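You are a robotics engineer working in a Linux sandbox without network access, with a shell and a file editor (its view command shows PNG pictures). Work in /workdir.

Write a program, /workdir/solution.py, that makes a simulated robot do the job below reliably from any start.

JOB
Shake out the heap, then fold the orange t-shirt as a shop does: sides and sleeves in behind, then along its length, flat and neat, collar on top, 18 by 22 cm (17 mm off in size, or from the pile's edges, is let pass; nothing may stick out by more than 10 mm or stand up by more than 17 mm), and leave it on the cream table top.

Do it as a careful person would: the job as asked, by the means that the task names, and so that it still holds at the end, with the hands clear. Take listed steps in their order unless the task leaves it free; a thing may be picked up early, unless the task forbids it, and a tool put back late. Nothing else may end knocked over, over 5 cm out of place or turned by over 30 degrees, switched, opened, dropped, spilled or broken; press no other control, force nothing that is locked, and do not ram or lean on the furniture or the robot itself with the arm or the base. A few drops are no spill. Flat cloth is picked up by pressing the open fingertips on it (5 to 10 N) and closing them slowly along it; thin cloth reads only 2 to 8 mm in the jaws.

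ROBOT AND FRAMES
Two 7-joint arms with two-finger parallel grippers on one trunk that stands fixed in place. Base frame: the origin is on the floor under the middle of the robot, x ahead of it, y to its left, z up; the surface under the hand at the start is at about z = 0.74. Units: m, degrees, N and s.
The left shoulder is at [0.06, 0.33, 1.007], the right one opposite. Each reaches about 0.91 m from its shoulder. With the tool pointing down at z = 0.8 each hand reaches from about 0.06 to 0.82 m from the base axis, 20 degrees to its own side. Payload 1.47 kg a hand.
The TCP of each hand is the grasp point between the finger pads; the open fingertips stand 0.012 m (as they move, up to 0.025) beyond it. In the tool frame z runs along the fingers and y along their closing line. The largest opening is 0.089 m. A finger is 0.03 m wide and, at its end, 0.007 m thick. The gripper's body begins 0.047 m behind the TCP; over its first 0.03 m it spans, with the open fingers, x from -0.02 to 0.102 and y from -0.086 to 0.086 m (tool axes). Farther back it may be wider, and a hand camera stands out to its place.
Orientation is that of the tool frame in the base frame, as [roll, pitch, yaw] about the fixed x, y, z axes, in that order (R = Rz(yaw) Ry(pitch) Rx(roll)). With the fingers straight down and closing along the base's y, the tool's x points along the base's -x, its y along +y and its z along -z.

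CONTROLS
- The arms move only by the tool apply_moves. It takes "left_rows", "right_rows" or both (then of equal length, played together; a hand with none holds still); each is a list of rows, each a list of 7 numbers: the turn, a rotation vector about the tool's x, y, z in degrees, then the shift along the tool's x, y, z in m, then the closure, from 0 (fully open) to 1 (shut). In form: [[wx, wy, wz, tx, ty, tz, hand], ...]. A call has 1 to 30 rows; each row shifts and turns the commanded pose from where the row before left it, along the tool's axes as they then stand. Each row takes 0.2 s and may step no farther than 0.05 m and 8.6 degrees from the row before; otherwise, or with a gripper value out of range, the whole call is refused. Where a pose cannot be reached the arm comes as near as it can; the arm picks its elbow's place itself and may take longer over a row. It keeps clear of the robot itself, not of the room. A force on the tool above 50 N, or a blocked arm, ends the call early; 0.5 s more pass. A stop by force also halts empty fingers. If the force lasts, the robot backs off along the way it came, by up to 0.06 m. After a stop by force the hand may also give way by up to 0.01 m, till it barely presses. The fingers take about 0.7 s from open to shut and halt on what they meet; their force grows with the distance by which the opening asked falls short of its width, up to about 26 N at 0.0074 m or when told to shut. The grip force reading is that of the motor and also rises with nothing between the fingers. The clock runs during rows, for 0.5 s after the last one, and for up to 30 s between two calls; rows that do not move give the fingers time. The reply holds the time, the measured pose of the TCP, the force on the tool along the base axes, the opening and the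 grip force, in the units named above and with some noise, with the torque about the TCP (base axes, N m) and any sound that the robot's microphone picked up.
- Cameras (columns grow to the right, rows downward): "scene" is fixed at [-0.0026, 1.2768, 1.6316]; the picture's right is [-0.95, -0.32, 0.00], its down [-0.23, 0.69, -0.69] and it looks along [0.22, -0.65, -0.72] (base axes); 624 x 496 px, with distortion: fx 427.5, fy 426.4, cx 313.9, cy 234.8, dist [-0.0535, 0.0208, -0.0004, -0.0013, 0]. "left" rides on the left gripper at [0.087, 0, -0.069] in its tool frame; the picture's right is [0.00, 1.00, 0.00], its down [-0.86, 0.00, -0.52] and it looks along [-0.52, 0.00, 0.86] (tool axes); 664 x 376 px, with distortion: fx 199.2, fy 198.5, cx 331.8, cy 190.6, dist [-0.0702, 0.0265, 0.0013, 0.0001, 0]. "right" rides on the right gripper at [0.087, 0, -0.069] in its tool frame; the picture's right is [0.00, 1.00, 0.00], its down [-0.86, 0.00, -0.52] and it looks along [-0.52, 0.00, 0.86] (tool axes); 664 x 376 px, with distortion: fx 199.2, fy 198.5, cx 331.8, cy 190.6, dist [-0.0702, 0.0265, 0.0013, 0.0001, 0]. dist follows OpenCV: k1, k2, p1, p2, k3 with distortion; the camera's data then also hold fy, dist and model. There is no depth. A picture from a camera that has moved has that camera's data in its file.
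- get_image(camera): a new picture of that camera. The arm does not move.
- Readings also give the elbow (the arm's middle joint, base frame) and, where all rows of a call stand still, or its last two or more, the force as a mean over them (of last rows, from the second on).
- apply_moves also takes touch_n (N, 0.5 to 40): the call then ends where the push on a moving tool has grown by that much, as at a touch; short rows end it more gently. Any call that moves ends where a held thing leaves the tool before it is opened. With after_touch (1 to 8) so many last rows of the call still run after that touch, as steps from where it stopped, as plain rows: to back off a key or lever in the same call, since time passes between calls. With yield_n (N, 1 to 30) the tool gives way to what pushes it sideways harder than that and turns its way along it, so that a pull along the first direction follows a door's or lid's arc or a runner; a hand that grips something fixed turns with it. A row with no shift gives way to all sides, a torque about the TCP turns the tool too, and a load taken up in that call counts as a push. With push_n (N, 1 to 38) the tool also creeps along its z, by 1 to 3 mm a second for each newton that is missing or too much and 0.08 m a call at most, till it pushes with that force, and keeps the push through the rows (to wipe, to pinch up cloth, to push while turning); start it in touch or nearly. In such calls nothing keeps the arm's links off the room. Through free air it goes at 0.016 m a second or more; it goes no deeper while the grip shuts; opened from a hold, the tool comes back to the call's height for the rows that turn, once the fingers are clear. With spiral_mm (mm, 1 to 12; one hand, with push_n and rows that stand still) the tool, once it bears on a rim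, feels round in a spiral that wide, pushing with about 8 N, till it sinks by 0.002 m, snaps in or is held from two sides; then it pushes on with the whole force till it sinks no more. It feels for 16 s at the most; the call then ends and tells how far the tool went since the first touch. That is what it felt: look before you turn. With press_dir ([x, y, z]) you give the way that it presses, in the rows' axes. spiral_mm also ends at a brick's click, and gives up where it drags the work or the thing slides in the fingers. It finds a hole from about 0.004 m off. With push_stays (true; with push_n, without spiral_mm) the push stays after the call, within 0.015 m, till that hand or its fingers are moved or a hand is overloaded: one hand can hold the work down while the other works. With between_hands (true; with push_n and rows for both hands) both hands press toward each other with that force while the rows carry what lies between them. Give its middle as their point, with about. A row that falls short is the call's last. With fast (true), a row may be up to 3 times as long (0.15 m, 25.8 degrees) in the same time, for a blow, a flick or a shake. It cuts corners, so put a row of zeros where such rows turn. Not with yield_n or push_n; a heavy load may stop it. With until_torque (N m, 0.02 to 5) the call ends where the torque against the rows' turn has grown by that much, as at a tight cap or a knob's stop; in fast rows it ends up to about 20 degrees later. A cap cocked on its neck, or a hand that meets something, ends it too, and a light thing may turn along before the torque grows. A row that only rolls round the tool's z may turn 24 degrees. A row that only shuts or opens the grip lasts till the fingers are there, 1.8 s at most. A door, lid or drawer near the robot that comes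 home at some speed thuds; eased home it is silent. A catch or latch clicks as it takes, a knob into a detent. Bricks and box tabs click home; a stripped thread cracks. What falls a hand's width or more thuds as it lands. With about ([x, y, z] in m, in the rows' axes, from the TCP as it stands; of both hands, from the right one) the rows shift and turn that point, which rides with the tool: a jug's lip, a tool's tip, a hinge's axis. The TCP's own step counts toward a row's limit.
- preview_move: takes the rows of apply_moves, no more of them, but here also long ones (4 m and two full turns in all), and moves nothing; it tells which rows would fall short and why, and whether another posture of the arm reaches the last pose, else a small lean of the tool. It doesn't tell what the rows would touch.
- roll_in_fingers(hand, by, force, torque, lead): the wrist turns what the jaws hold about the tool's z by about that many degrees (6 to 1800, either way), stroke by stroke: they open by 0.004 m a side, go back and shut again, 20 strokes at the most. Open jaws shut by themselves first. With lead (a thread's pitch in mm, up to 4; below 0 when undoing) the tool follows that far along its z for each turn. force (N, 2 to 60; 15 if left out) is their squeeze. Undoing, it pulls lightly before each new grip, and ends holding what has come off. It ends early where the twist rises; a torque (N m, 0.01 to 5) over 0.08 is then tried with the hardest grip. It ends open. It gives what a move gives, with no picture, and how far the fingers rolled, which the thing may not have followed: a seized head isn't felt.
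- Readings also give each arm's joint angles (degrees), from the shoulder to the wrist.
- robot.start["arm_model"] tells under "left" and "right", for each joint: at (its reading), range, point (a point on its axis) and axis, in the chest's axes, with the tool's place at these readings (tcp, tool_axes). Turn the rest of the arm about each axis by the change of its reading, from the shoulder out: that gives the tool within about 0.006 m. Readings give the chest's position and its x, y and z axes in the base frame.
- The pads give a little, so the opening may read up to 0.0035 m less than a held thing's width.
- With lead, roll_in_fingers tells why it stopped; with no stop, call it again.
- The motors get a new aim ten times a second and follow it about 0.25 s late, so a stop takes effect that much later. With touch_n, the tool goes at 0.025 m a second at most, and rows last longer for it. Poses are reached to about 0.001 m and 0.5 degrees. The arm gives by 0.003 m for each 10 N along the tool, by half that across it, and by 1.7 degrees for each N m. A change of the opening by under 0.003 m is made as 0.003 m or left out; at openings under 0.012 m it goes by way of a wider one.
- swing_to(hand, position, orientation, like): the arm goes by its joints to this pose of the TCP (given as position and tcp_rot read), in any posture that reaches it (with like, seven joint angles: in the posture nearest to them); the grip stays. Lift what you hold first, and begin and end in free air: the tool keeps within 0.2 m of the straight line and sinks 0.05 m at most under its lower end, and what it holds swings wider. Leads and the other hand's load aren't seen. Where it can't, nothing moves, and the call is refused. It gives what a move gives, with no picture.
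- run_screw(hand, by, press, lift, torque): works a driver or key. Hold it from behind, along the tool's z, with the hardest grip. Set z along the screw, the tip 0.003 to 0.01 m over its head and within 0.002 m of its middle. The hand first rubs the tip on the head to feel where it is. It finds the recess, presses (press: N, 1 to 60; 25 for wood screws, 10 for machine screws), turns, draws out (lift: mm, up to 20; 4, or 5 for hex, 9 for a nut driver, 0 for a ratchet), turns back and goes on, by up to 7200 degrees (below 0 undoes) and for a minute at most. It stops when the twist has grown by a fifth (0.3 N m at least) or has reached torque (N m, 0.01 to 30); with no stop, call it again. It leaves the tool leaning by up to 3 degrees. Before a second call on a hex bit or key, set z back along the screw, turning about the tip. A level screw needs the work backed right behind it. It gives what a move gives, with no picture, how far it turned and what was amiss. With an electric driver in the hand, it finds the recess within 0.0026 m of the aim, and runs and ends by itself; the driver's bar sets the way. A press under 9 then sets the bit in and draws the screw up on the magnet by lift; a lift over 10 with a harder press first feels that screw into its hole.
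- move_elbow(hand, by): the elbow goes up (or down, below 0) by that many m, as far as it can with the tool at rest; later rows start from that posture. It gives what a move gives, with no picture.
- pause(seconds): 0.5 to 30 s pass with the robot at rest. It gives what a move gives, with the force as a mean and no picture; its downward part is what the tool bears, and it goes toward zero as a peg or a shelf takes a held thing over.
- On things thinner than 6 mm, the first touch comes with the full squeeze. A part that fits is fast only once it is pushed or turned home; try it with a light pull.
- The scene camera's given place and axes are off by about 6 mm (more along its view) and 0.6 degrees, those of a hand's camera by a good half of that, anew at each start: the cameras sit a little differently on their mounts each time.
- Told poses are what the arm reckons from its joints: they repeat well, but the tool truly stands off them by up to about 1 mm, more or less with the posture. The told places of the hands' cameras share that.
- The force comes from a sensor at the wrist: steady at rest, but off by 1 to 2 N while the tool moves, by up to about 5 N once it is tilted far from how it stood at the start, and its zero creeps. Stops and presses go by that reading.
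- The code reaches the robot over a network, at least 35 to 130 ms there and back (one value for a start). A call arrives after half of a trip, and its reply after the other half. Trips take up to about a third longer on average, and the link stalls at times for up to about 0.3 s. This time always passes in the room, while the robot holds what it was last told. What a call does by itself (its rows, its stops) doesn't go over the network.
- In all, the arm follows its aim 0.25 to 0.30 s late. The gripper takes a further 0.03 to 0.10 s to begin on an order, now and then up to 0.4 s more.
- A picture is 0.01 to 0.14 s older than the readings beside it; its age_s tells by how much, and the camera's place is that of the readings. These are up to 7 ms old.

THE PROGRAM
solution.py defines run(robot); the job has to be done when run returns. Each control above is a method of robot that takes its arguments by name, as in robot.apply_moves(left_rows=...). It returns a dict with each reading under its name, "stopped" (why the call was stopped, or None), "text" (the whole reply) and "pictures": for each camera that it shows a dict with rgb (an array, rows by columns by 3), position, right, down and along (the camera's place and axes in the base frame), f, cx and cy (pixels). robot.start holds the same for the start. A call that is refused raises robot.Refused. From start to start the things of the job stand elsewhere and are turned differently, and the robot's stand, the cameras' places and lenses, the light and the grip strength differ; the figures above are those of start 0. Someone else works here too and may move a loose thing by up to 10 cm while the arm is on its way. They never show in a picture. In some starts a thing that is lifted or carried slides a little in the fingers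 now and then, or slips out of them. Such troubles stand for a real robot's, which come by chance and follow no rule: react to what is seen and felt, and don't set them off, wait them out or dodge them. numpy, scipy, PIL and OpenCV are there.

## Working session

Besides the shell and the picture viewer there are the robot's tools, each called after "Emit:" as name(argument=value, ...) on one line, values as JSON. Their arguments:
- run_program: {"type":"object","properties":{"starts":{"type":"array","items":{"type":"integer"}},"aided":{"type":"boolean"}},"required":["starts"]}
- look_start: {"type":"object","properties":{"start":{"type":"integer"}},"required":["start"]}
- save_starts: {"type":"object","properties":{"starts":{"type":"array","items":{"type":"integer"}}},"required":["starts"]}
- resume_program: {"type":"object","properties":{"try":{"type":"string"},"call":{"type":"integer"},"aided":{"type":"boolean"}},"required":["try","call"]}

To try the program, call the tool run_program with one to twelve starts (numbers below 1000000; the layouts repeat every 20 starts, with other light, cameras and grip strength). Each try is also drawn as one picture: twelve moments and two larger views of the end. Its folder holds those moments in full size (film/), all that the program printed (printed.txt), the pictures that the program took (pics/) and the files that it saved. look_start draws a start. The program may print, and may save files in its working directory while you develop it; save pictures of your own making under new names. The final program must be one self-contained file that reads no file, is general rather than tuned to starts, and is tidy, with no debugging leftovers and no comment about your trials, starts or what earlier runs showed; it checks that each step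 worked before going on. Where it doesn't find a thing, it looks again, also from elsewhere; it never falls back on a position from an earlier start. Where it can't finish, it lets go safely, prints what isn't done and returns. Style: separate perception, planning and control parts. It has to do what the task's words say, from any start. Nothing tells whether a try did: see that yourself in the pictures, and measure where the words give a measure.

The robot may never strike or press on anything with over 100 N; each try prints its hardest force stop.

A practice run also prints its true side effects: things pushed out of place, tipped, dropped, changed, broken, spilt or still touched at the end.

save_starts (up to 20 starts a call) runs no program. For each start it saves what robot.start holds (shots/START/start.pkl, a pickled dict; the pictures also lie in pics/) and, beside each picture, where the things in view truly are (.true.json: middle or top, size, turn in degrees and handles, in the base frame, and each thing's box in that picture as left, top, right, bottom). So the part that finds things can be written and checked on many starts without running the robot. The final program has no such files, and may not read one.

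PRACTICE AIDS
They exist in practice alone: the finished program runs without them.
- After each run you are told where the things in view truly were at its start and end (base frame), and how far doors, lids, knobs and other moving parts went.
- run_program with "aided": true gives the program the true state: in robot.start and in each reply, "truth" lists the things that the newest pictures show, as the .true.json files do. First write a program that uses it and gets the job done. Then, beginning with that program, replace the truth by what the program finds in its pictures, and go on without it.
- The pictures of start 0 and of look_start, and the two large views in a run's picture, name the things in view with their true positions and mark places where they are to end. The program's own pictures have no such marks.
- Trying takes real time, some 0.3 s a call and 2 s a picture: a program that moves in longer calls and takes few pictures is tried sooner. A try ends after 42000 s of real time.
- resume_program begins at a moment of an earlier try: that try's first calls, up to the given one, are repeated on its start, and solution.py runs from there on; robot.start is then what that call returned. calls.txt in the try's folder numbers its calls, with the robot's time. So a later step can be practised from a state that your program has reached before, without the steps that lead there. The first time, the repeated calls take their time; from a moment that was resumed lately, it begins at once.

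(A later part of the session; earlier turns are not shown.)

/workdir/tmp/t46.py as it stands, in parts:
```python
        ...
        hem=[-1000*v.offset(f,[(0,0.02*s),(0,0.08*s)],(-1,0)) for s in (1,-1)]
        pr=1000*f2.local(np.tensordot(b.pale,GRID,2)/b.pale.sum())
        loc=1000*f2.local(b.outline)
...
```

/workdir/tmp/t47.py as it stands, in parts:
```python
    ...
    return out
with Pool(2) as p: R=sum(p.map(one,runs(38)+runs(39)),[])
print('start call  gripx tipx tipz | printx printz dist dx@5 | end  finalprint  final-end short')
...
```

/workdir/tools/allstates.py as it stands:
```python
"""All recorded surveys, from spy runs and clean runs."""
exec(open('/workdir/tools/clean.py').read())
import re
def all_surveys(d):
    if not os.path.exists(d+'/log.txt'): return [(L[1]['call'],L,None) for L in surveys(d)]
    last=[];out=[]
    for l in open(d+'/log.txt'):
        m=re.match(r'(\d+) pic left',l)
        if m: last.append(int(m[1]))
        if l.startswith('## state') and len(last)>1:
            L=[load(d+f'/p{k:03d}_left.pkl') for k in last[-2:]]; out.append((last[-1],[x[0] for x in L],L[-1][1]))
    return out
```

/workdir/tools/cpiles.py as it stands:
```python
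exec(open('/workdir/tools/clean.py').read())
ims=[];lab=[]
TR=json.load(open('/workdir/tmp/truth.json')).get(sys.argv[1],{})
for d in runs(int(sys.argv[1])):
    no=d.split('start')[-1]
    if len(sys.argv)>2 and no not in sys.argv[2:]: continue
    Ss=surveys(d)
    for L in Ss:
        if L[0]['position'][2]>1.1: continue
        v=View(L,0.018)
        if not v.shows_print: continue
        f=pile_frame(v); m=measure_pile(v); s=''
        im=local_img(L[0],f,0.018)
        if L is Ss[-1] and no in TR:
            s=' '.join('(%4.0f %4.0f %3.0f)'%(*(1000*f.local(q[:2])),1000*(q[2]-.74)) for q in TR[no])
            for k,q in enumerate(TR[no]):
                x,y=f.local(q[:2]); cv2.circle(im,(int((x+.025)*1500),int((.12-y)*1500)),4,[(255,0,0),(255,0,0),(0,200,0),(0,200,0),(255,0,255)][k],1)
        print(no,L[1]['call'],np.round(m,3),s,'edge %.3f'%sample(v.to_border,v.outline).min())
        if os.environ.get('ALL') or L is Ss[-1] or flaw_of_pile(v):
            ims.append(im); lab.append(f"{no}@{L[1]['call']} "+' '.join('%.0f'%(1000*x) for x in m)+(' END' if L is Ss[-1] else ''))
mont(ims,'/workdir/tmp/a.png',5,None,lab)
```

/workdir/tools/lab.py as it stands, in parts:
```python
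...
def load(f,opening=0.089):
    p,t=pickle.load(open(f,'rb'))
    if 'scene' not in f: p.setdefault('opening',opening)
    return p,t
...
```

View /workdir/tmp/a.png

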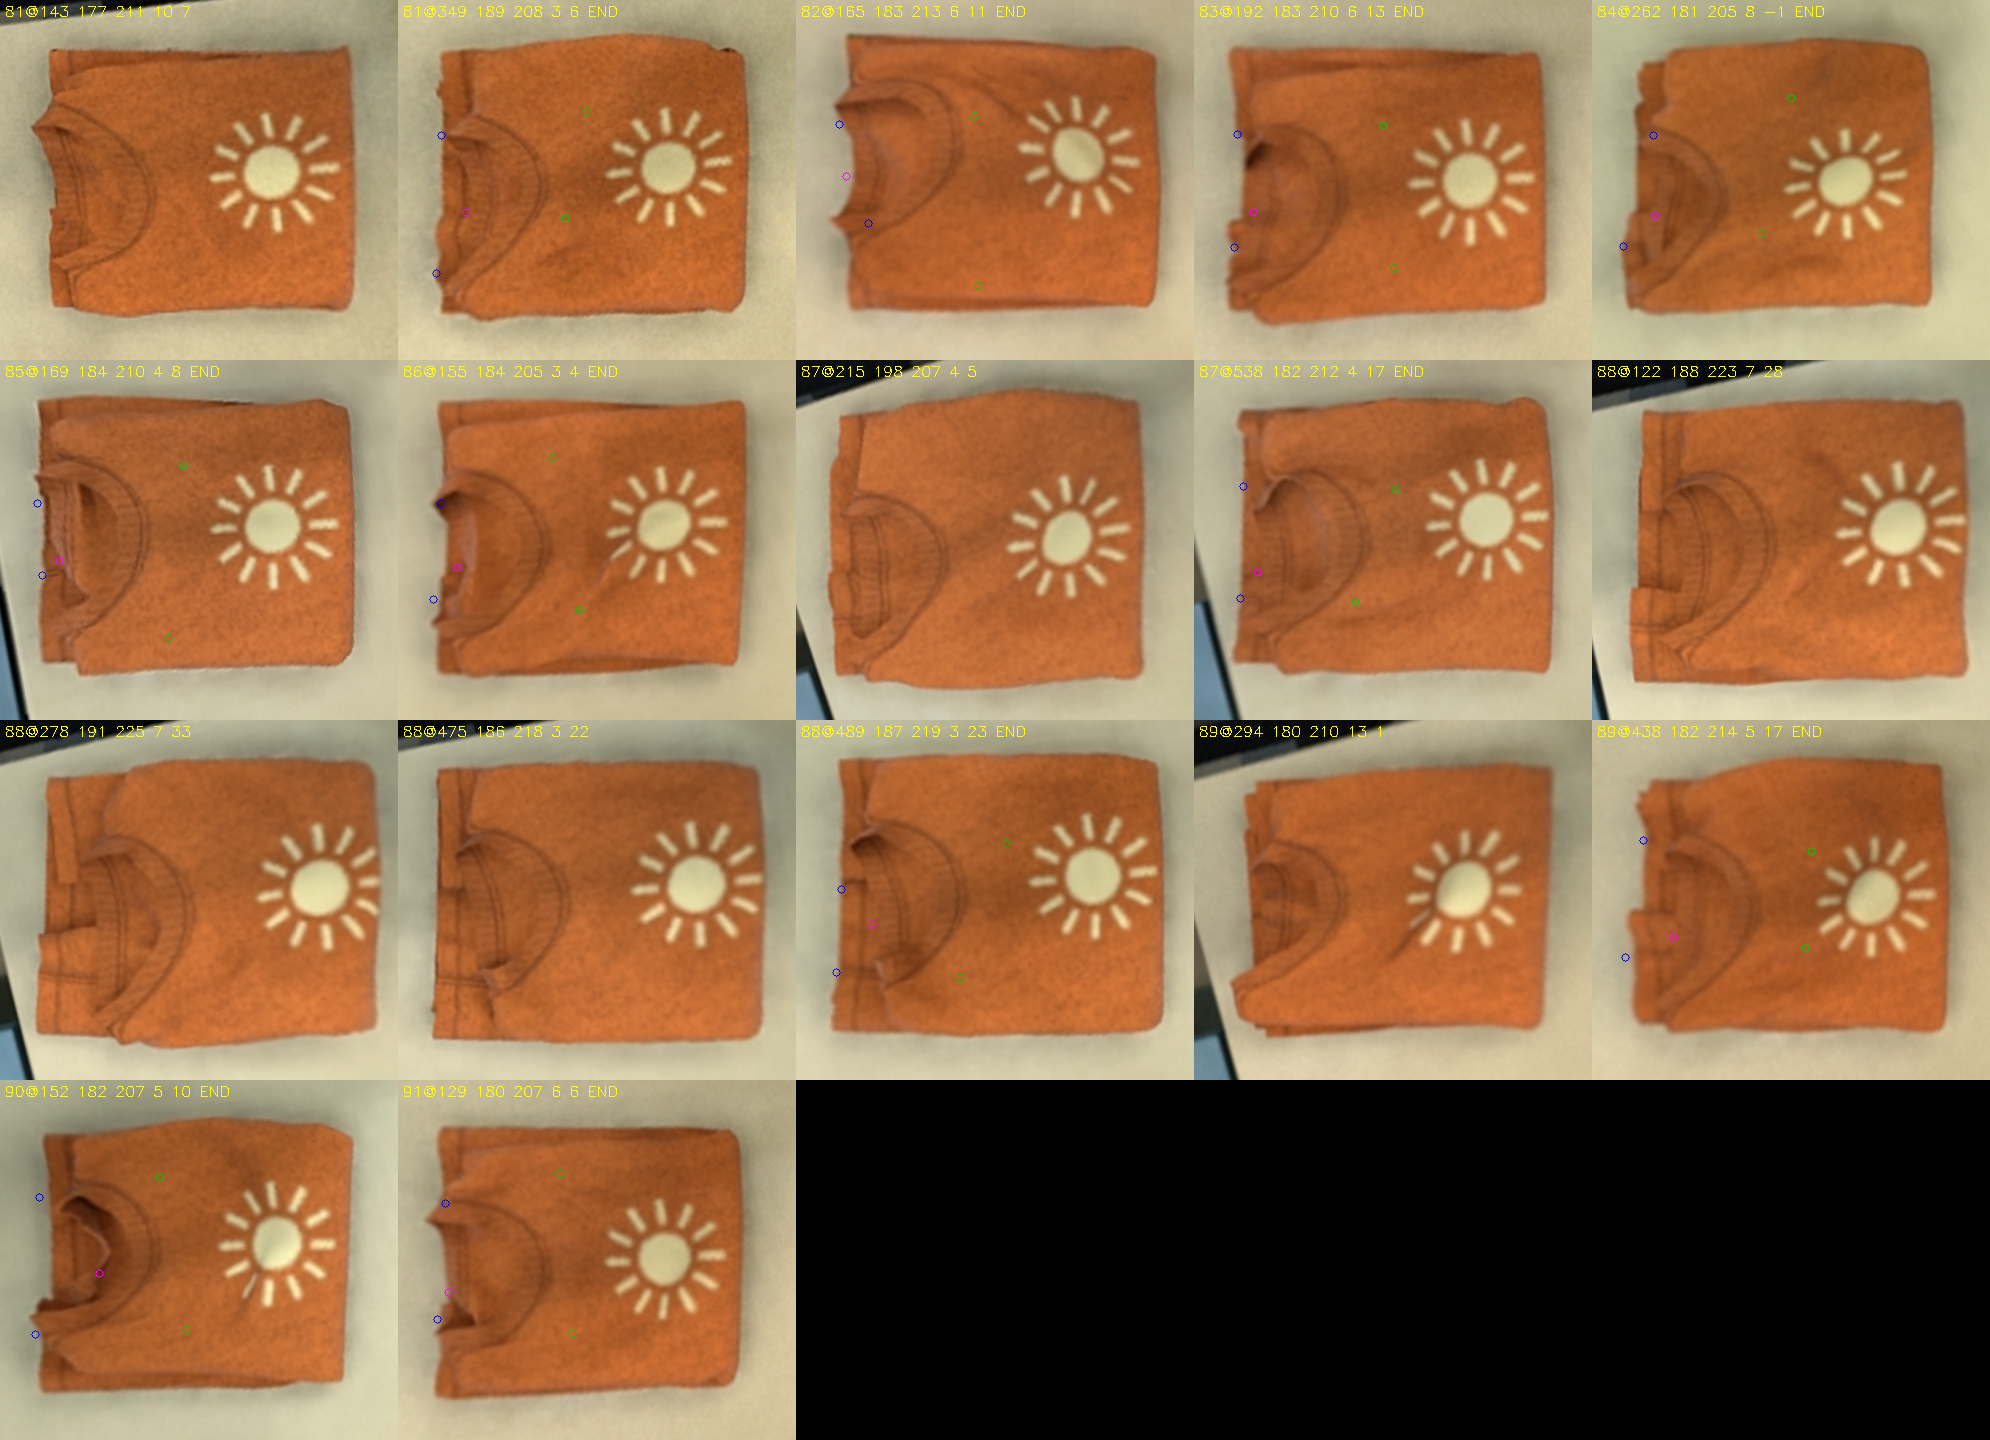

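```bash
cd /workdir; awk 'length>120{print FILENAME": "FNR}' solution.py; cp solution.py tmp/solution_040.py; cp -r src tmp/src_040
```

```text
(no output)
```

Emit:
run_program(starts=[92,93,94,95,96,97,98,99,100,101], aided=false)

```text
start 92: the program ran to its end; ended at 510 s after 282 calls; force stops 0; side effects: none; picture: runs/040_start92/film.png
truly, at the start (base frame, m): cream table top top [0.597, 0.428, 0.74], turned 90.0 degrees; orange t-shirt middle [0.584, 0.429, 0.772], its own corners (two of the hem, then the upper outer ends) [[0.663, 0.433, 0.741], [0.591, 0.425, 0.741], [0.535, 0.527, 0.741], [0.639, 0.352, 0.741]], the middle of its top edge [0.5, 0.451, 0.745], 20% lying open; laundry tub middle [0.777, 0.066, 0.775], turned -84.0 degrees; shallow tiffin tin middle [0.487, -0.272, 0.763], turned 90.0 degrees; shallow tiffin tin middle [0.632, -0.272, 0.763], turned 90.0 degrees
truly, at the end (base frame, m): orange t-shirt middle [0.372, 0.073, 0.752], its own corners (two of the hem, then the upper outer ends) [[0.384, -0.036, 0.756], [0.321, -0.03, 0.752], [0.427, 0.039, 0.755], [0.347, 0.061, 0.747]], the middle of its top edge [0.351, -0.02, 0.746], 26% lying open; shallow tiffin tin middle [0.487, -0.272, 0.763], turned 90.0 degrees; shallow tiffin tin middle [0.487, -0.412, 0.763], turned 90.0 degrees
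Starting over: the collar lies 20 mm short of the pile's edge.
The shirt is folded and lies on the table.

start 93: the program ran to its end; ended at 1035 s after 566 calls; force stops 0; side effects: none; picture: runs/040_start93/film.png
truly, at the start (base frame, m): cream table top top [0.597, 0.378, 0.74], turned 90.0 degrees; orange t-shirt middle [0.59, 0.397, 0.772], its own corners (two of the hem, then the upper outer ends) [[0.511, 0.393, 0.741], [0.583, 0.401, 0.741], [0.639, 0.299, 0.741], [0.535, 0.474, 0.741]], the middle of its top edge [0.674, 0.375, 0.745], 20% lying open; laundry tub middle [0.753, -0.017, 0.775], turned -103.0 degrees; shallow tiffin tin middle [0.487, -0.322, 0.763], turned 90.0 degrees; shallow tiffin tin middle [0.632, -0.322, 0.763], turned 90.0 degrees
truly, at the end (base frame, m): cream table top top [0.597, 0.378, 0.74], turned 90.0 degrees; orange t-shirt middle [0.379, 0.075, 0.754], its own corners (two of the hem, then the upper outer ends) [[0.422, -0.053, 0.751], [0.311, -0.023, 0.751], [0.386, 0.046, 0.759], [0.339, 0.077, 0.754]], the middle of its top edge [0.389, -0.012, 0.75], 28% lying open; shallow tiffin tin middle [0.487, -0.322, 0.763], turned 90.0 degrees; shallow tiffin tin middle [0.487, -0.462, 0.763], turned 90.0 degrees
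Starting over: the collar lies 36 mm short of the pile's edge.
Starting over: the collar lies 21 mm short of the pile's edge.
Not done: the folded shirt measures 20.5 by 21.9 cm.

start 94: the program ran to its end; ended at 240 s after 137 calls; force stops 0; side effects: none; picture: runs/040_start94/film.png
truly, at the start (base frame, m): cream table top top [0.597, 0.428, 0.74], turned 90.0 degrees; orange t-shirt middle [0.584, 0.429, 0.772], its own corners (two of the hem, then the upper outer ends) [[0.663, 0.433, 0.741], [0.591, 0.425, 0.741], [0.535, 0.527, 0.741], [0.639, 0.352, 0.741]], the middle of its top edge [0.5, 0.451, 0.745], 20% lying open
truly, at the end (base frame, m): cream table top top [0.597, 0.428, 0.74], turned 90.0 degrees; orange t-shirt middle [0.372, 0.074, 0.751], its own corners (two of the hem, then the upper outer ends) [[0.39, -0.039, 0.751], [0.317, -0.028, 0.753], [0.419, 0.05, 0.755], [0.325, 0.051, 0.749]], the middle of its top edge [0.37, -0.023, 0.747], 27% lying open; shallow tiffin tin middle [0.487, -0.272, 0.763], turned 90.0 degrees; shallow tiffin tin middle [0.487, -0.412, 0.763], turned 90.0 degrees
The shirt is folded and lies on the table.

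start 95: the program ran to its end; ended at 283 s after 159 calls; force stops 0; side effects: none; picture: runs/040_start95/film.png
truly, at the start (base frame, m): cream table top top [0.597, 0.428, 0.74], turned 90.0 degrees; orange t-shirt middle [0.59, 0.447, 0.772], its own corners (two of the hem, then the upper outer ends) [[0.511, 0.443, 0.741], [0.583, 0.451, 0.741], [0.639, 0.349, 0.741], [0.535, 0.524, 0.741]], the middle of its top edge [0.674, 0.425, 0.745], 20% lying open; shallow tiffin tin middle [0.487, -0.272, 0.763], turned 90.0 degrees; laundry tub middle [0.786, 0.098, 0.775], turned -73.0 degrees; shallow tiffin tin middle [0.632, -0.272, 0.763], turned 90.0 degrees
truly, at the end (base frame, m): cream table top top [0.597, 0.428, 0.74], turned 90.0 degrees; orange t-shirt middle [0.372, 0.072, 0.753], its own corners (two of the hem, then the upper outer ends) [[0.39, -0.043, 0.753], [0.333, -0.03, 0.758], [0.437, 0.038, 0.757], [0.327, 0.063, 0.75]], the middle of its top edge [0.354, -0.015, 0.745], 26% lying open; shallow tiffin tin middle [0.487, -0.272, 0.763], turned 90.0 degrees; shallow tiffin tin middle [0.487, -0.412, 0.763], turned 90.0 degrees
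The shirt is folded and lies on the table.

start 96: the program ran to its end; ended at 249 s after 140 calls; force stops 0; side effects: none; picture: runs/040_start96/film.png
truly, at the start (base frame, m): cream table top top [0.597, 0.428, 0.74], turned 90.0 degrees; orange t-shirt middle [0.584, 0.429, 0.772], its own corners (two of the hem, then the upper outer ends) [[0.663, 0.434, 0.741], [0.591, 0.425, 0.741], [0.534, 0.527, 0.741], [0.639, 0.352, 0.741]], the middle of its top edge [0.5, 0.451, 0.745], 20% lying open; shallow tiffin tin middle [0.487, -0.272, 0.763], turned 90.0 degrees; shallow tiffin tin middle [0.632, -0.272, 0.763], turned 90.0 degrees; laundry tub middle [0.783, 0.017, 0.775], turned -81.0 degrees
truly, at the end (base frame, m): cream table top top [0.597, 0.428, 0.74], turned 90.0 degrees; orange t-shirt middle [0.371, 0.071, 0.752], its own corners (two of the hem, then the upper outer ends) [[0.387, -0.038, 0.751], [0.323, -0.031, 0.754], [0.429, 0.031, 0.761], [0.331, 0.043, 0.749]], the middle of its top edge [0.349, -0.029, 0.754], 26% lying open; shallow tiffin tin middle [0.487, -0.272, 0.763], turned 90.0 degrees; shallow tiffin tin middle [0.487, -0.412, 0.763], turned 90.0 degrees
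The shirt is folded and lies on the table.

start 97: the program ran to its end; ended at 232 s after 131 calls; force stops 0; side effects: none; picture: runs/040_start97/film.png
truly, at the start (base frame, m): cream table top top [0.597, 0.478, 0.74], turned 90.0 degrees; orange t-shirt middle [0.584, 0.479, 0.772], its own corners (two of the hem, then the upper outer ends) [[0.663, 0.484, 0.741], [0.591, 0.475, 0.741], [0.534, 0.577, 0.741], [0.639, 0.402, 0.741]], the middle of its top edge [0.5, 0.501, 0.745], 20% lying open; shallow tiffin tin middle [0.487, -0.222, 0.763], turned 90.0 degrees; shallow tiffin tin middle [0.632, -0.222, 0.763], turned 90.0 degrees
truly, at the end (base frame, m): cream table top top [0.597, 0.478, 0.74], turned 90.0 degrees; orange t-shirt middle [0.374, 0.075, 0.753], its own corners (two of the hem, then the upper outer ends) [[0.414, -0.038, 0.754], [0.337, -0.029, 0.745], [0.406, 0.036, 0.759], [0.367, 0.096, 0.745]], the middle of its top edge [0.374, -0.029, 0.753], 27% lying open; shallow tiffin tin middle [0.487, -0.222, 0.763], turned 90.0 degrees; shallow tiffin tin middle [0.487, -0.362, 0.763], turned 90.0 degrees; tiffin lid middle [0.477, -0.502, 0.757], turned 90.0 degrees
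The shirt is folded and lies on the table.

start 98: the program ran to its end; ended at 267 s after 147 calls; force stops 0; side effects: none; picture: runs/040_start98/film.png
truly, at the start (base frame, m): cream table top top [0.597, 0.378, 0.74], turned 90.0 degrees; orange t-shirt middle [0.59, 0.397, 0.772], its own corners (two of the hem, then the upper outer ends) [[0.511, 0.393, 0.741], [0.583, 0.401, 0.741], [0.639, 0.299, 0.741], [0.535, 0.474, 0.741]], the middle of its top edge [0.674, 0.375, 0.745], 20% lying open; shallow tiffin tin middle [0.487, -0.322, 0.763], turned 90.0 degrees; laundry tub middle [0.834, -0.004, 0.775], turned -114.0 degrees; shallow tiffin tin middle [0.632, -0.322, 0.763], turned 90.0 degrees
truly, at the end (base frame, m): cream table top top [0.597, 0.378, 0.74], turned 90.0 degrees; orange t-shirt middle [0.372, 0.076, 0.752], its own corners (two of the hem, then the upper outer ends) [[0.386, -0.04, 0.752], [0.327, -0.032, 0.748], [0.436, 0.053, 0.754], [0.325, 0.053, 0.748]], the middle of its top edge [0.361, -0.017, 0.753], 26% lying open; shallow tiffin tin middle [0.487, -0.322, 0.763], turned 90.0 degrees; shallow tiffin tin middle [0.487, -0.462, 0.763], turned 90.0 degrees
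The shirt is folded and lies on the table.

start 99: the program ran to its end; ended at 523 s after 285 calls; force stops 0; side effects: none; picture: runs/040_start99/film.png
truly, at the start (base frame, m): cream table top top [0.597, 0.428, 0.74], turned 90.0 degrees; orange t-shirt middle [0.584, 0.429, 0.772], its own corners (two of the hem, then the upper outer ends) [[0.663, 0.433, 0.741], [0.591, 0.425, 0.741], [0.535, 0.527, 0.741], [0.639, 0.352, 0.741]], the middle of its top edge [0.5, 0.451, 0.745], 20% lying open; shallow tiffin tin middle [0.487, -0.272, 0.763], turned 90.0 degrees; laundry tub middle [0.78, 0.113, 0.775], turned -98.0 degrees; shallow tiffin tin middle [0.632, -0.272, 0.763], turned 90.0 degrees
truly, at the end (base frame, m): cream table top top [0.597, 0.428, 0.74], turned 90.0 degrees; orange t-shirt middle [0.327, -0.008, 0.754], its own corners (two of the hem, then the upper outer ends) [[0.349, -0.126, 0.751], [0.274, -0.112, 0.747], [0.378, -0.034, 0.764], [0.28, -0.014, 0.749]], the middle of its top edge [0.33, -0.103, 0.75], 26% lying open; shallow tiffin tin middle [0.487, -0.272, 0.763], turned 90.0 degrees; shallow tiffin tin middle [0.487, -0.412, 0.763], turned 90.0 degrees
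Starting over: the folded shirt measures 19.7 by 21.6 cm.
The shirt is folded and lies on the table.

start 100: the program ran to its end; ended at 232 s after 131 calls; force stops 0; side effects: none; picture: runs/040_start100/film.png
truly, at the start (base frame, m): cream table top top [0.597, 0.428, 0.74], turned 90.0 degrees; orange t-shirt middle [0.59, 0.447, 0.772], its own corners (two of the hem, then the upper outer ends) [[0.511, 0.443, 0.741], [0.583, 0.451, 0.741], [0.639, 0.349, 0.741], [0.535, 0.524, 0.741]], the middle of its top edge [0.674, 0.425, 0.745], 20% lying open; shallow tiffin tin middle [0.487, -0.272, 0.763], turned 90.0 degrees; shallow tiffin tin middle [0.632, -0.272, 0.763], turned 90.0 degrees
truly, at the end (base frame, m): cream table top top [0.597, 0.428, 0.74], turned 90.0 degrees; orange t-shirt middle [0.372, 0.074, 0.754], its own corners (two of the hem, then the upper outer ends) [[0.387, -0.042, 0.763], [0.348, -0.019, 0.752], [0.416, 0.021, 0.756], [0.335, 0.064, 0.753]], the middle of its top edge [0.352, -0.021, 0.768], 24% lying open; shallow tiffin tin middle [0.487, -0.272, 0.763], turned 90.0 degrees; shallow tiffin tin middle [0.487, -0.412, 0.763], turned 90.0 degrees
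The shirt is folded and lies on the table.

start 101: the program ran to its end; ended at 281 s after 168 calls; force stops 0; side effects: none; picture: runs/040_start101/film.png
truly, at the start (base frame, m): cream table top top [0.597, 0.328, 0.74], turned 90.0 degrees; orange t-shirt middle [0.59, 0.347, 0.772], its own corners (two of the hem, then the upper outer ends) [[0.511, 0.343, 0.741], [0.583, 0.351, 0.741], [0.639, 0.249, 0.741], [0.535, 0.424, 0.741]], the middle of its top edge [0.674, 0.325, 0.745], 20% lying open; shallow tiffin tin middle [0.487, -0.372, 0.763], turned 90.0 degrees
truly, at the end (base frame, m): cream table top top [0.597, 0.328, 0.74], turned 90.0 degrees; orange t-shirt middle [0.376, 0.074, 0.751], its own corners (two of the hem, then the upper outer ends) [[0.419, -0.041, 0.75], [0.327, -0.03, 0.747], [0.427, 0.052, 0.758], [0.353, 0.058, 0.745]], the middle of its top edge [0.375, -0.035, 0.747], 28% lying open; shallow tiffin tin middle [0.487, -0.372, 0.763], turned 90.0 degrees
The shirt is folded and lies on the table.
```

```bash
cd /workdir; python3 - <<'E'
import json
T=json.load(open('tmp/truth.json'))
T['40']={
'92':[[0.384,-0.036,0.756],[0.321,-0.03,0.752],[0.427,0.039,0.755],[0.347,0.061,0.747],[0.351,-0.02,0.746]],
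'93':[[0.422,-0.053,0.751],[0.311,-0.023,0.751],[0.386,0.046,0.759],[0.339,0.077,0.754],[0.389,-0.012,0.75]],
'94':[[0.39,-0.039,0.751],[0.317,-0.028,0.753],[0.419,0.05,0.755],[0.325,0.051,0.749],[0.37,-0.023,0.747]],
'95':[[0.39,-0.043,0.753],[0.333,-0.03,0.758],[0.437,0.038,0.757],[0.327,0.063,0.75],[0.354,-0.015,0.745]],
'96':[[0.387,-0.038,0.751],[0.323,-0.031,0.754],[0.429,0.031,0.761],[0.331,0.043,0.749],[0.349,-0.029,0.754]],
'97':[[0.414,-0.038,0.754],[0.337,-0.029,0.745],[0.406,0.036,0.759],[0.367,0.096,0.745],[0.374,-0.029,0.753]],
'98':[[0.386,-0.04,0.752],[0.327,-0.032,0.748],[0.436,0.053,0.754],[0.325,0.053,0.748],[0.361,-0.017,0.753]],
'99':[[0.349,-0.126,0.751],[0.274,-0.112,0.747],[0.378,-0.034,0.764],[0.28,-0.014,0.749],[0.33,-0.103,0.75]],
'100':[[0.387,-0.042,0.763],[0.348,-0.019,0.752],[0.416,0.021,0.756],[0.335,0.064,0.753],[0.352,-0.021,0.768]],
'101':[[0.419,-0.041,0.75],[0.327,-0.03,0.747],[0.427,0.052,0.758],[0.353,0.058,0.745],[0.375,-0.035,0.747]]}
json.dump(T,open('tmp/truth.json','w'))
E
python3 tools/cpiles.py 40
```

```text
92 120 [0.188 0.214 0.01  0.02 ]  edge 0.006
92 269 [0.182 0.208 0.008 0.005]  edge 0.009
92 281 [0.182 0.208 0.008 0.006] (   7  -37  16) (  -1   26  12) (  89  -63  15) (  94   20   7) (  15   -1   6) edge 0.055
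93 142 [0.18  0.228 0.008 0.036]  edge 0.017
93 294 [0.18  0.221 0.004 0.021]  edge 0.021
93 553 [0.205 0.216 0.006 0.012]  edge 0.009
93 565 [0.205 0.219 0.006 0.015] (   1  -69  11) (  13   45  11) (  93  -18  19) ( 116   33  14) (  36  -30  10) edge 0.063
94 122 [0.187 0.211 0.003 0.01 ]  edge 0.015
94 136 [0.186 0.212 0.004 0.011] (   4  -39  11) (   3   35  13) (  96  -53  15) (  82   40   9) (  16  -16   7) edge 0.059
95 144 [0.175 0.208 0.005 0.011]  edge 0.019
95 158 [0.175 0.209 0.005 0.012] (  -1  -37  13) (   3   22  18) (  86  -71  17) (  94   42  10) (  21    3   5) edge 0.061
96 125 [0.179 0.209 0.005 0.009]  edge 0.012
96 139 [0.18  0.209 0.005 0.01 ] (   3  -37  11) (  -1   27  14) (  78  -67  21) (  73   32   9) (   6    2  14) edge 0.061
97 120 [ 0.188  0.201  0.005 -0.   ]  edge 0.011
97 130 [0.192 0.202 0.006 0.001] (   2  -58  14) (   3   20   5) (  75  -42  19) ( 130    3   5) (   7  -17  13) edge 0.058
98 132 [0.178 0.208 0.003 0.014]  edge 0.017
98 146 [0.179 0.21  0.004 0.015] (   1  -32  12) (   1   27   8) ( 101  -68  14) (  85   42   8) (  21   -4  13) edge 0.061
99 119 [0.196 0.216 0.011 0.011]  edge 0.006
99 282 [0.18  0.211 0.001 0.013] (  -1  -43  11) (   3   34   7) (  95  -58  24) ( 101   41   9) (  20  -21  10) edge 0.021
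100 118 [0.171 0.21  0.009 0.015]  edge 0.013
100 130 [0.172 0.21  0.008 0.015] (   4  -46  23) (  17   -2  12) (  72  -58  16) (  94   31  13) (  16   -7  28) edge 0.065
101 153 [0.188 0.213 0.009 0.011]  edge 0.007
101 167 [0.189 0.213 0.01  0.011] (   5  -57  10) (   8   35   7) (  98  -57  18) (  98   17   5) (   7  -13   7) edge 0.059
```

View /workdir/tmp/a.png

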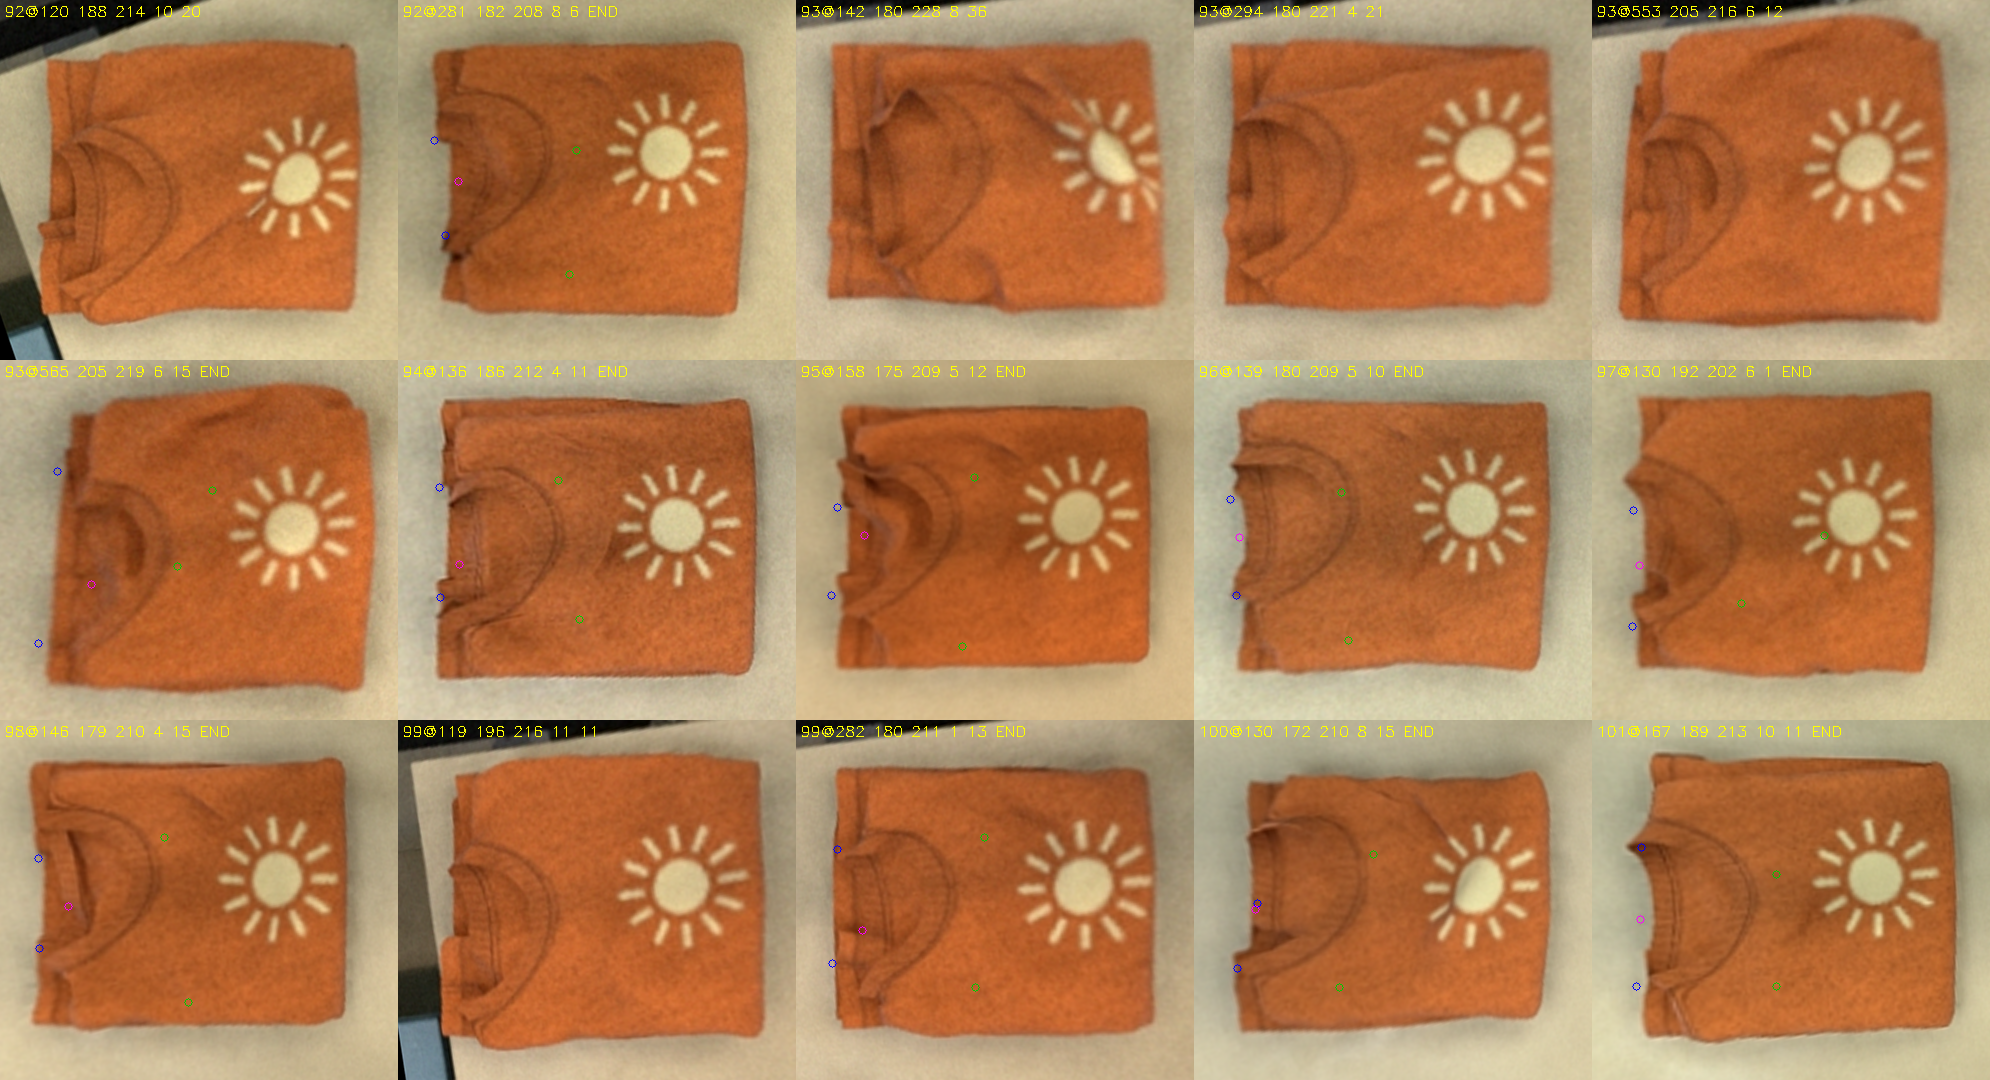

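```bash
cd /workdir; ls runs/040_start100/film; sed -n '/def STEREO/,/^def [a-zA-Z]*(/p' dev/spy.py | head -50; python3 - <<'E'
from PIL import Image
import glob
for n in (97,100,101):
    print([ (f.split('/')[-1],Image.open(f).size) for f in sorted(glob.glob(f'/workdir/runs/040_start{n}/film/*'))[-3:]])
E
```

```text
00_0s.png
01_12s.png
02_27s.png
03_48s.png
04_68s.png
05_82s.png
06_104s.png
07_118s.png
08_145s.png
09_173s.png
10_197s.png
11_232s.png
def STEREO(arms, view, amiss):
    for shift in (-0.05, 0.05):
        look(arms, 'left', view.centre + [shift, 0], arms.aim['left'].facing, 0.32)
    NOTE('verdict', amiss)
    if P['redo'] and not amiss: P['redo'] = 0; return 'forced redo'
    return amiss
def PEEK(arms, motion):
[('09_172s.png', (640, 400)), ('10_198s.png', (640, 400)), ('11_232s.png', (640, 400))]
[('09_173s.png', (640, 400)), ('10_197s.png', (640, 400)), ('11_232s.png', (640, 400))]
[('09_205s.png', (640, 400)), ('10_244s.png', (640, 400)), ('11_281s.png', (640, 400))]
```

View /workdir/runs/040_start100/film.png

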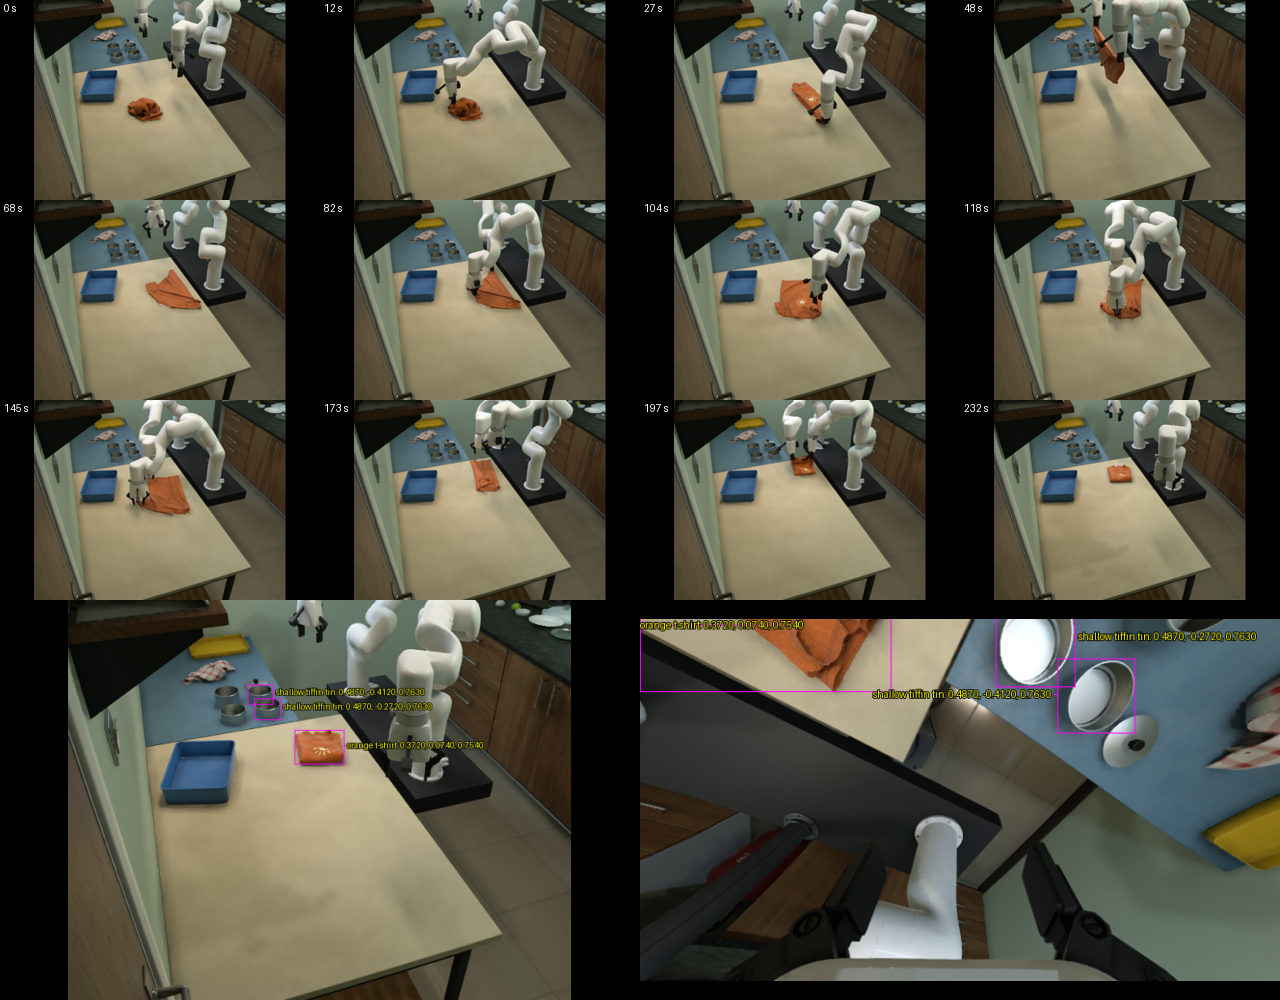

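```bash
cd /workdir; ls tools; grep -l -i "stereo\|sweep" tools/* | head; cat tools/stereo*.py 2>/dev/null | head -70
```

```text
allstates.py
big.py
build.sh
cbig.py
clean.py
cmask.py
cpiles.py
crease.py
cstates.py
decide.py
dry.py
dry2.py
ex.py
fake.py
fin.py
final.sh
flat.py
hub.py
hubs.py
kin.py
lab.py
mid.py
mont.py
pair.py
pile.py
pile2.py
pile3.py
roll.py
seq.py
states.py
stereo.py
stereo2.py
sub.py
sum.py
t1.py
top.py
widths.py
tools/cbig.py
tools/ex.py
tools/fin.py
tools/pile3.py
tools/stereo.py
tools/stereo2.py
"""Height maps from the last two left pictures: stereo.py run starts"""
exec(open('/workdir/tools/lab.py').read())
def heights(pair, centre):
    g = centre + 0.001*np.moveaxis(np.mgrid[-140:140, -150:150], 0, -1)
    hs = np.arange(-0.004, 0.07, 0.001); cost=[]
    def hp(p):
        im=np.log(np.asarray(p['rgb'],np.float32).sum(2)+20); return im
    ims=[hp(p) for p in pair]
    for h in hs:
        w=[cv2.remap(im,*project(p,g,h),cv2.INTER_CUBIC) for im,p in zip(ims,pair)]
        w=[cv2.GaussianBlur(a,(0,0),0.8)-cv2.GaussianBlur(a,(0,0),4) for a in w]
        B=lambda a:cv2.GaussianBlur(a,(0,0),6)
        cost.append(B(w[0]*w[1])/np.sqrt(B(w[0]**2)*B(w[1]**2)+1e-12))
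    cost=np.array(cost); best=cost.argmax(0)
    rgb=cv2.remap(np.asarray(pair[0]['rgb']),*project(pair[0],g,0.028),cv2.INTER_CUBIC)
    return hs[best],cost.max(0),rgb
if __name__=='__main__':
  ims=[];lab=[]
  for d in runs(int(sys.argv[1])):
    no=d.split('start')[-1]
    if no not in sys.argv[2:]: continue
    L=[load(f) for f in pics(d,'left')[-2:]]; t=L[-1][1]
    H,C,rgb=heights([x[0] for x in L],np.array(t['centre'][:2]))
    r=rgb.astype(float); m=ndimage.binary_erosion(main_patch(r[...,0]-r[...,1]>0.17*(r[...,0]+r[...,1])),iterations=6)&(C>0.5)
    print(no,t['top_z'],'pcts',np.round(np.percentile(H[m],[5,25,50,75,95,99]),3),'cover',round(m.sum()/1e6,4))
    col=cv2.applyColorMap(np.clip(H/0.05*255,0,255).astype(np.uint8),cv2.COLORMAP_JET); col[C<0.5]=0
    ims+= [rgb[...,::-1].copy(),col]; lab+=[f'{no} {t["top_z"]}','']
  mont(ims,'/workdir/tmp/a.png',6,None,lab)
"""Height maps from the two left pictures before each verdict: stereo2.py run starts"""
exec(open('/workdir/tools/stereo.py').read().split("if __name__")[0])
import re
def pairs(d):
    last=[]
    for l in open(d+'/log.txt'):
        m=re.match(r'(\d+) pic left',l)
        if m: last.append(int(m[1]))
        if l.startswith('## verdict'): yield [load(d+f'/p{k:03d}_left.pkl') for k in last[-4:]]
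if __name__=='__main__':
  ims=[];lab=[]
  for d in runs(int(sys.argv[1])):
    no=d.split('start')[-1]
    if len(sys.argv)>2 and no not in sys.argv[2:]: continue
    for L in pairs(d):
        t=L[-1][1]; c=View([x[0] for x in L[:2]],0.018).centre
        H,C,rgb=heights([x[0] for x in L[2:]],c)
        r=rgb.astype(float); m=ndimage.binary_erosion(main_patch(r[...,0]-r[...,1]>0.17*(r[...,0]+r[...,1])),iterations=6)&(C>0.5)
        print(no,t and t['top_z'],'pcts',np.round(np.percentile(H[m],[5,25,50,75,95,99]),3),'cover',round(m.sum()/1e6,4))
        col=cv2.applyColorMap(np.clip(H/0.05*255,0,255).astype(np.uint8),cv2.COLORMAP_JET); col[C<0.5]=0
        ims+= [rgb[...,::-1].copy(),col]; lab+=[f'{no} {t and t["top_z"]}','']
  mont(ims,'/workdir/tmp/a.png',6,None,lab)
```

```bash
cd /workdir; sed -i 's/runs(39)/runs(int(os.environ.get("R",39)))/' tmp/t46.py; sed -i 's/^        pr=1000\*f2.local/        exec(open("\/workdir\/tmp\/t47.py").read().split("def tip")[1].split("def disc")[0].join(["def tip",""]),globals()); hm=np.mean([tip(p)[:2] for p in mid[2:]],0); print("   farther %.0f"%(1000*follow_print(mid[2:],f2,hm)),[None if q is None else round(1000*(q-hm)@f2.axes[0]) for q in [find_disc(p,hm+0.08*f2.axes[0],0.05) for p in mid[2:]]])\n&/' tmp/t46.py; R=40 python3 tmp/t46.py 92 93 99
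```

```text
   farther 7 [75, 76]
92 120 back  10 collar [431. 429.] hem [ 4. -7.] shift [4. 0.] [-4.  0.] pile [188. 214.  10.  20.] ends -40 196 print [143. -10.]
   farther 0 [54, 59]
92 269 back   5 collar [437. 434.] hem [-4.  2.] shift [-5.  3.] [4. 3.] pile [182. 208.   8.   5.] ends -3 202 print [149.  15.]
   farther 0 [None, None]
93 142 back   0 collar [434. 437.] hem [-2. -3.] shift [ 6. -1.] [ 4. -1.] pile [180. 228.   8.  36.] ends -7 225 print [180.  13.]
   farther 18 [None, 86]
93 294 back   0 collar [434. 434.] hem [ 1. -4.] shift [15. -1.] [10. -1.] pile [180. 221.   4.  21.] ends -10 209 print [163.   8.]
   farther 0 [75, 63]
93 553 back   0 collar [431. 429.] hem [ 3. -1.] shift [3. 2.] [-5.  2.] pile [205. 216.   6.  12.] ends -24 192 print [138.  18.]
   farther 0 [72, 68]
94 122 back  10 collar [434. 437.] hem [-3. -7.] shift [-11.  -5.] [-12.  -5.] pile [187. 211.   3.  10.] ends -8 203 print [152.   8.]
   farther 4 [73, 74]
95 144 back  10 collar [433. 433.] hem [-1. -4.] shift [-6.  0.] [-7.  0.] pile [175. 208.   5.  11.] ends -6 201 print [154.  11.]
   farther 0 [60, 67]
96 125 back  10 collar [430. 433.] hem [-6. -0.] shift [-11.   3.] [2. 3.] pile [179. 209.   5.   9.] ends -16 193 print [143.  20.]
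   farther 0 [66, 67]
97 120 back  65 collar [431. 423.] hem [ 3. -3.] shift [-3. 13.] [-11.  13.] pile [188. 201.   5.  -0.] ends -22 183 print [129.  26.]
   farther 0 [69, 66]
98 132 back   0 collar [436. 439.] hem [-6. -4.] shift [-3. -3.] [ 4. -3.] pile [178. 208.   3.  14.] ends -3 206 print [162.  11.]
   farther 0 [69, 58]
99 119 back   5 collar [436. 426.] hem [  3. -10.] shift [2. 2.] [-11.   2.] pile [196. 216.  11.  11.] ends -39 177 print [121.  15.]
   farther 0 [72, 62]
99 282 back   5 collar [439. 434.] hem [-2.  1.] shift [-1. -1.] [ 3. -1.] pile [180. 211.   1.  13.] ends 2 216 print [166.  10.]
   farther 0 [None, None]
100 118 back  10 collar [430. 429.] hem [ 2. -9.] shift [-1. 11.] [-15.  11.] pile [171. 210.   9.  15.] ends -18 197 print [150.  18.]
   farther 0 [62, 67]
101 153 back   0 collar [430. 429.] hem [-2. -2.] shift [3. 3.] [-1.  3.] pile [188. 213.   9.  11.] ends -12 206 print [150.  22.]
```

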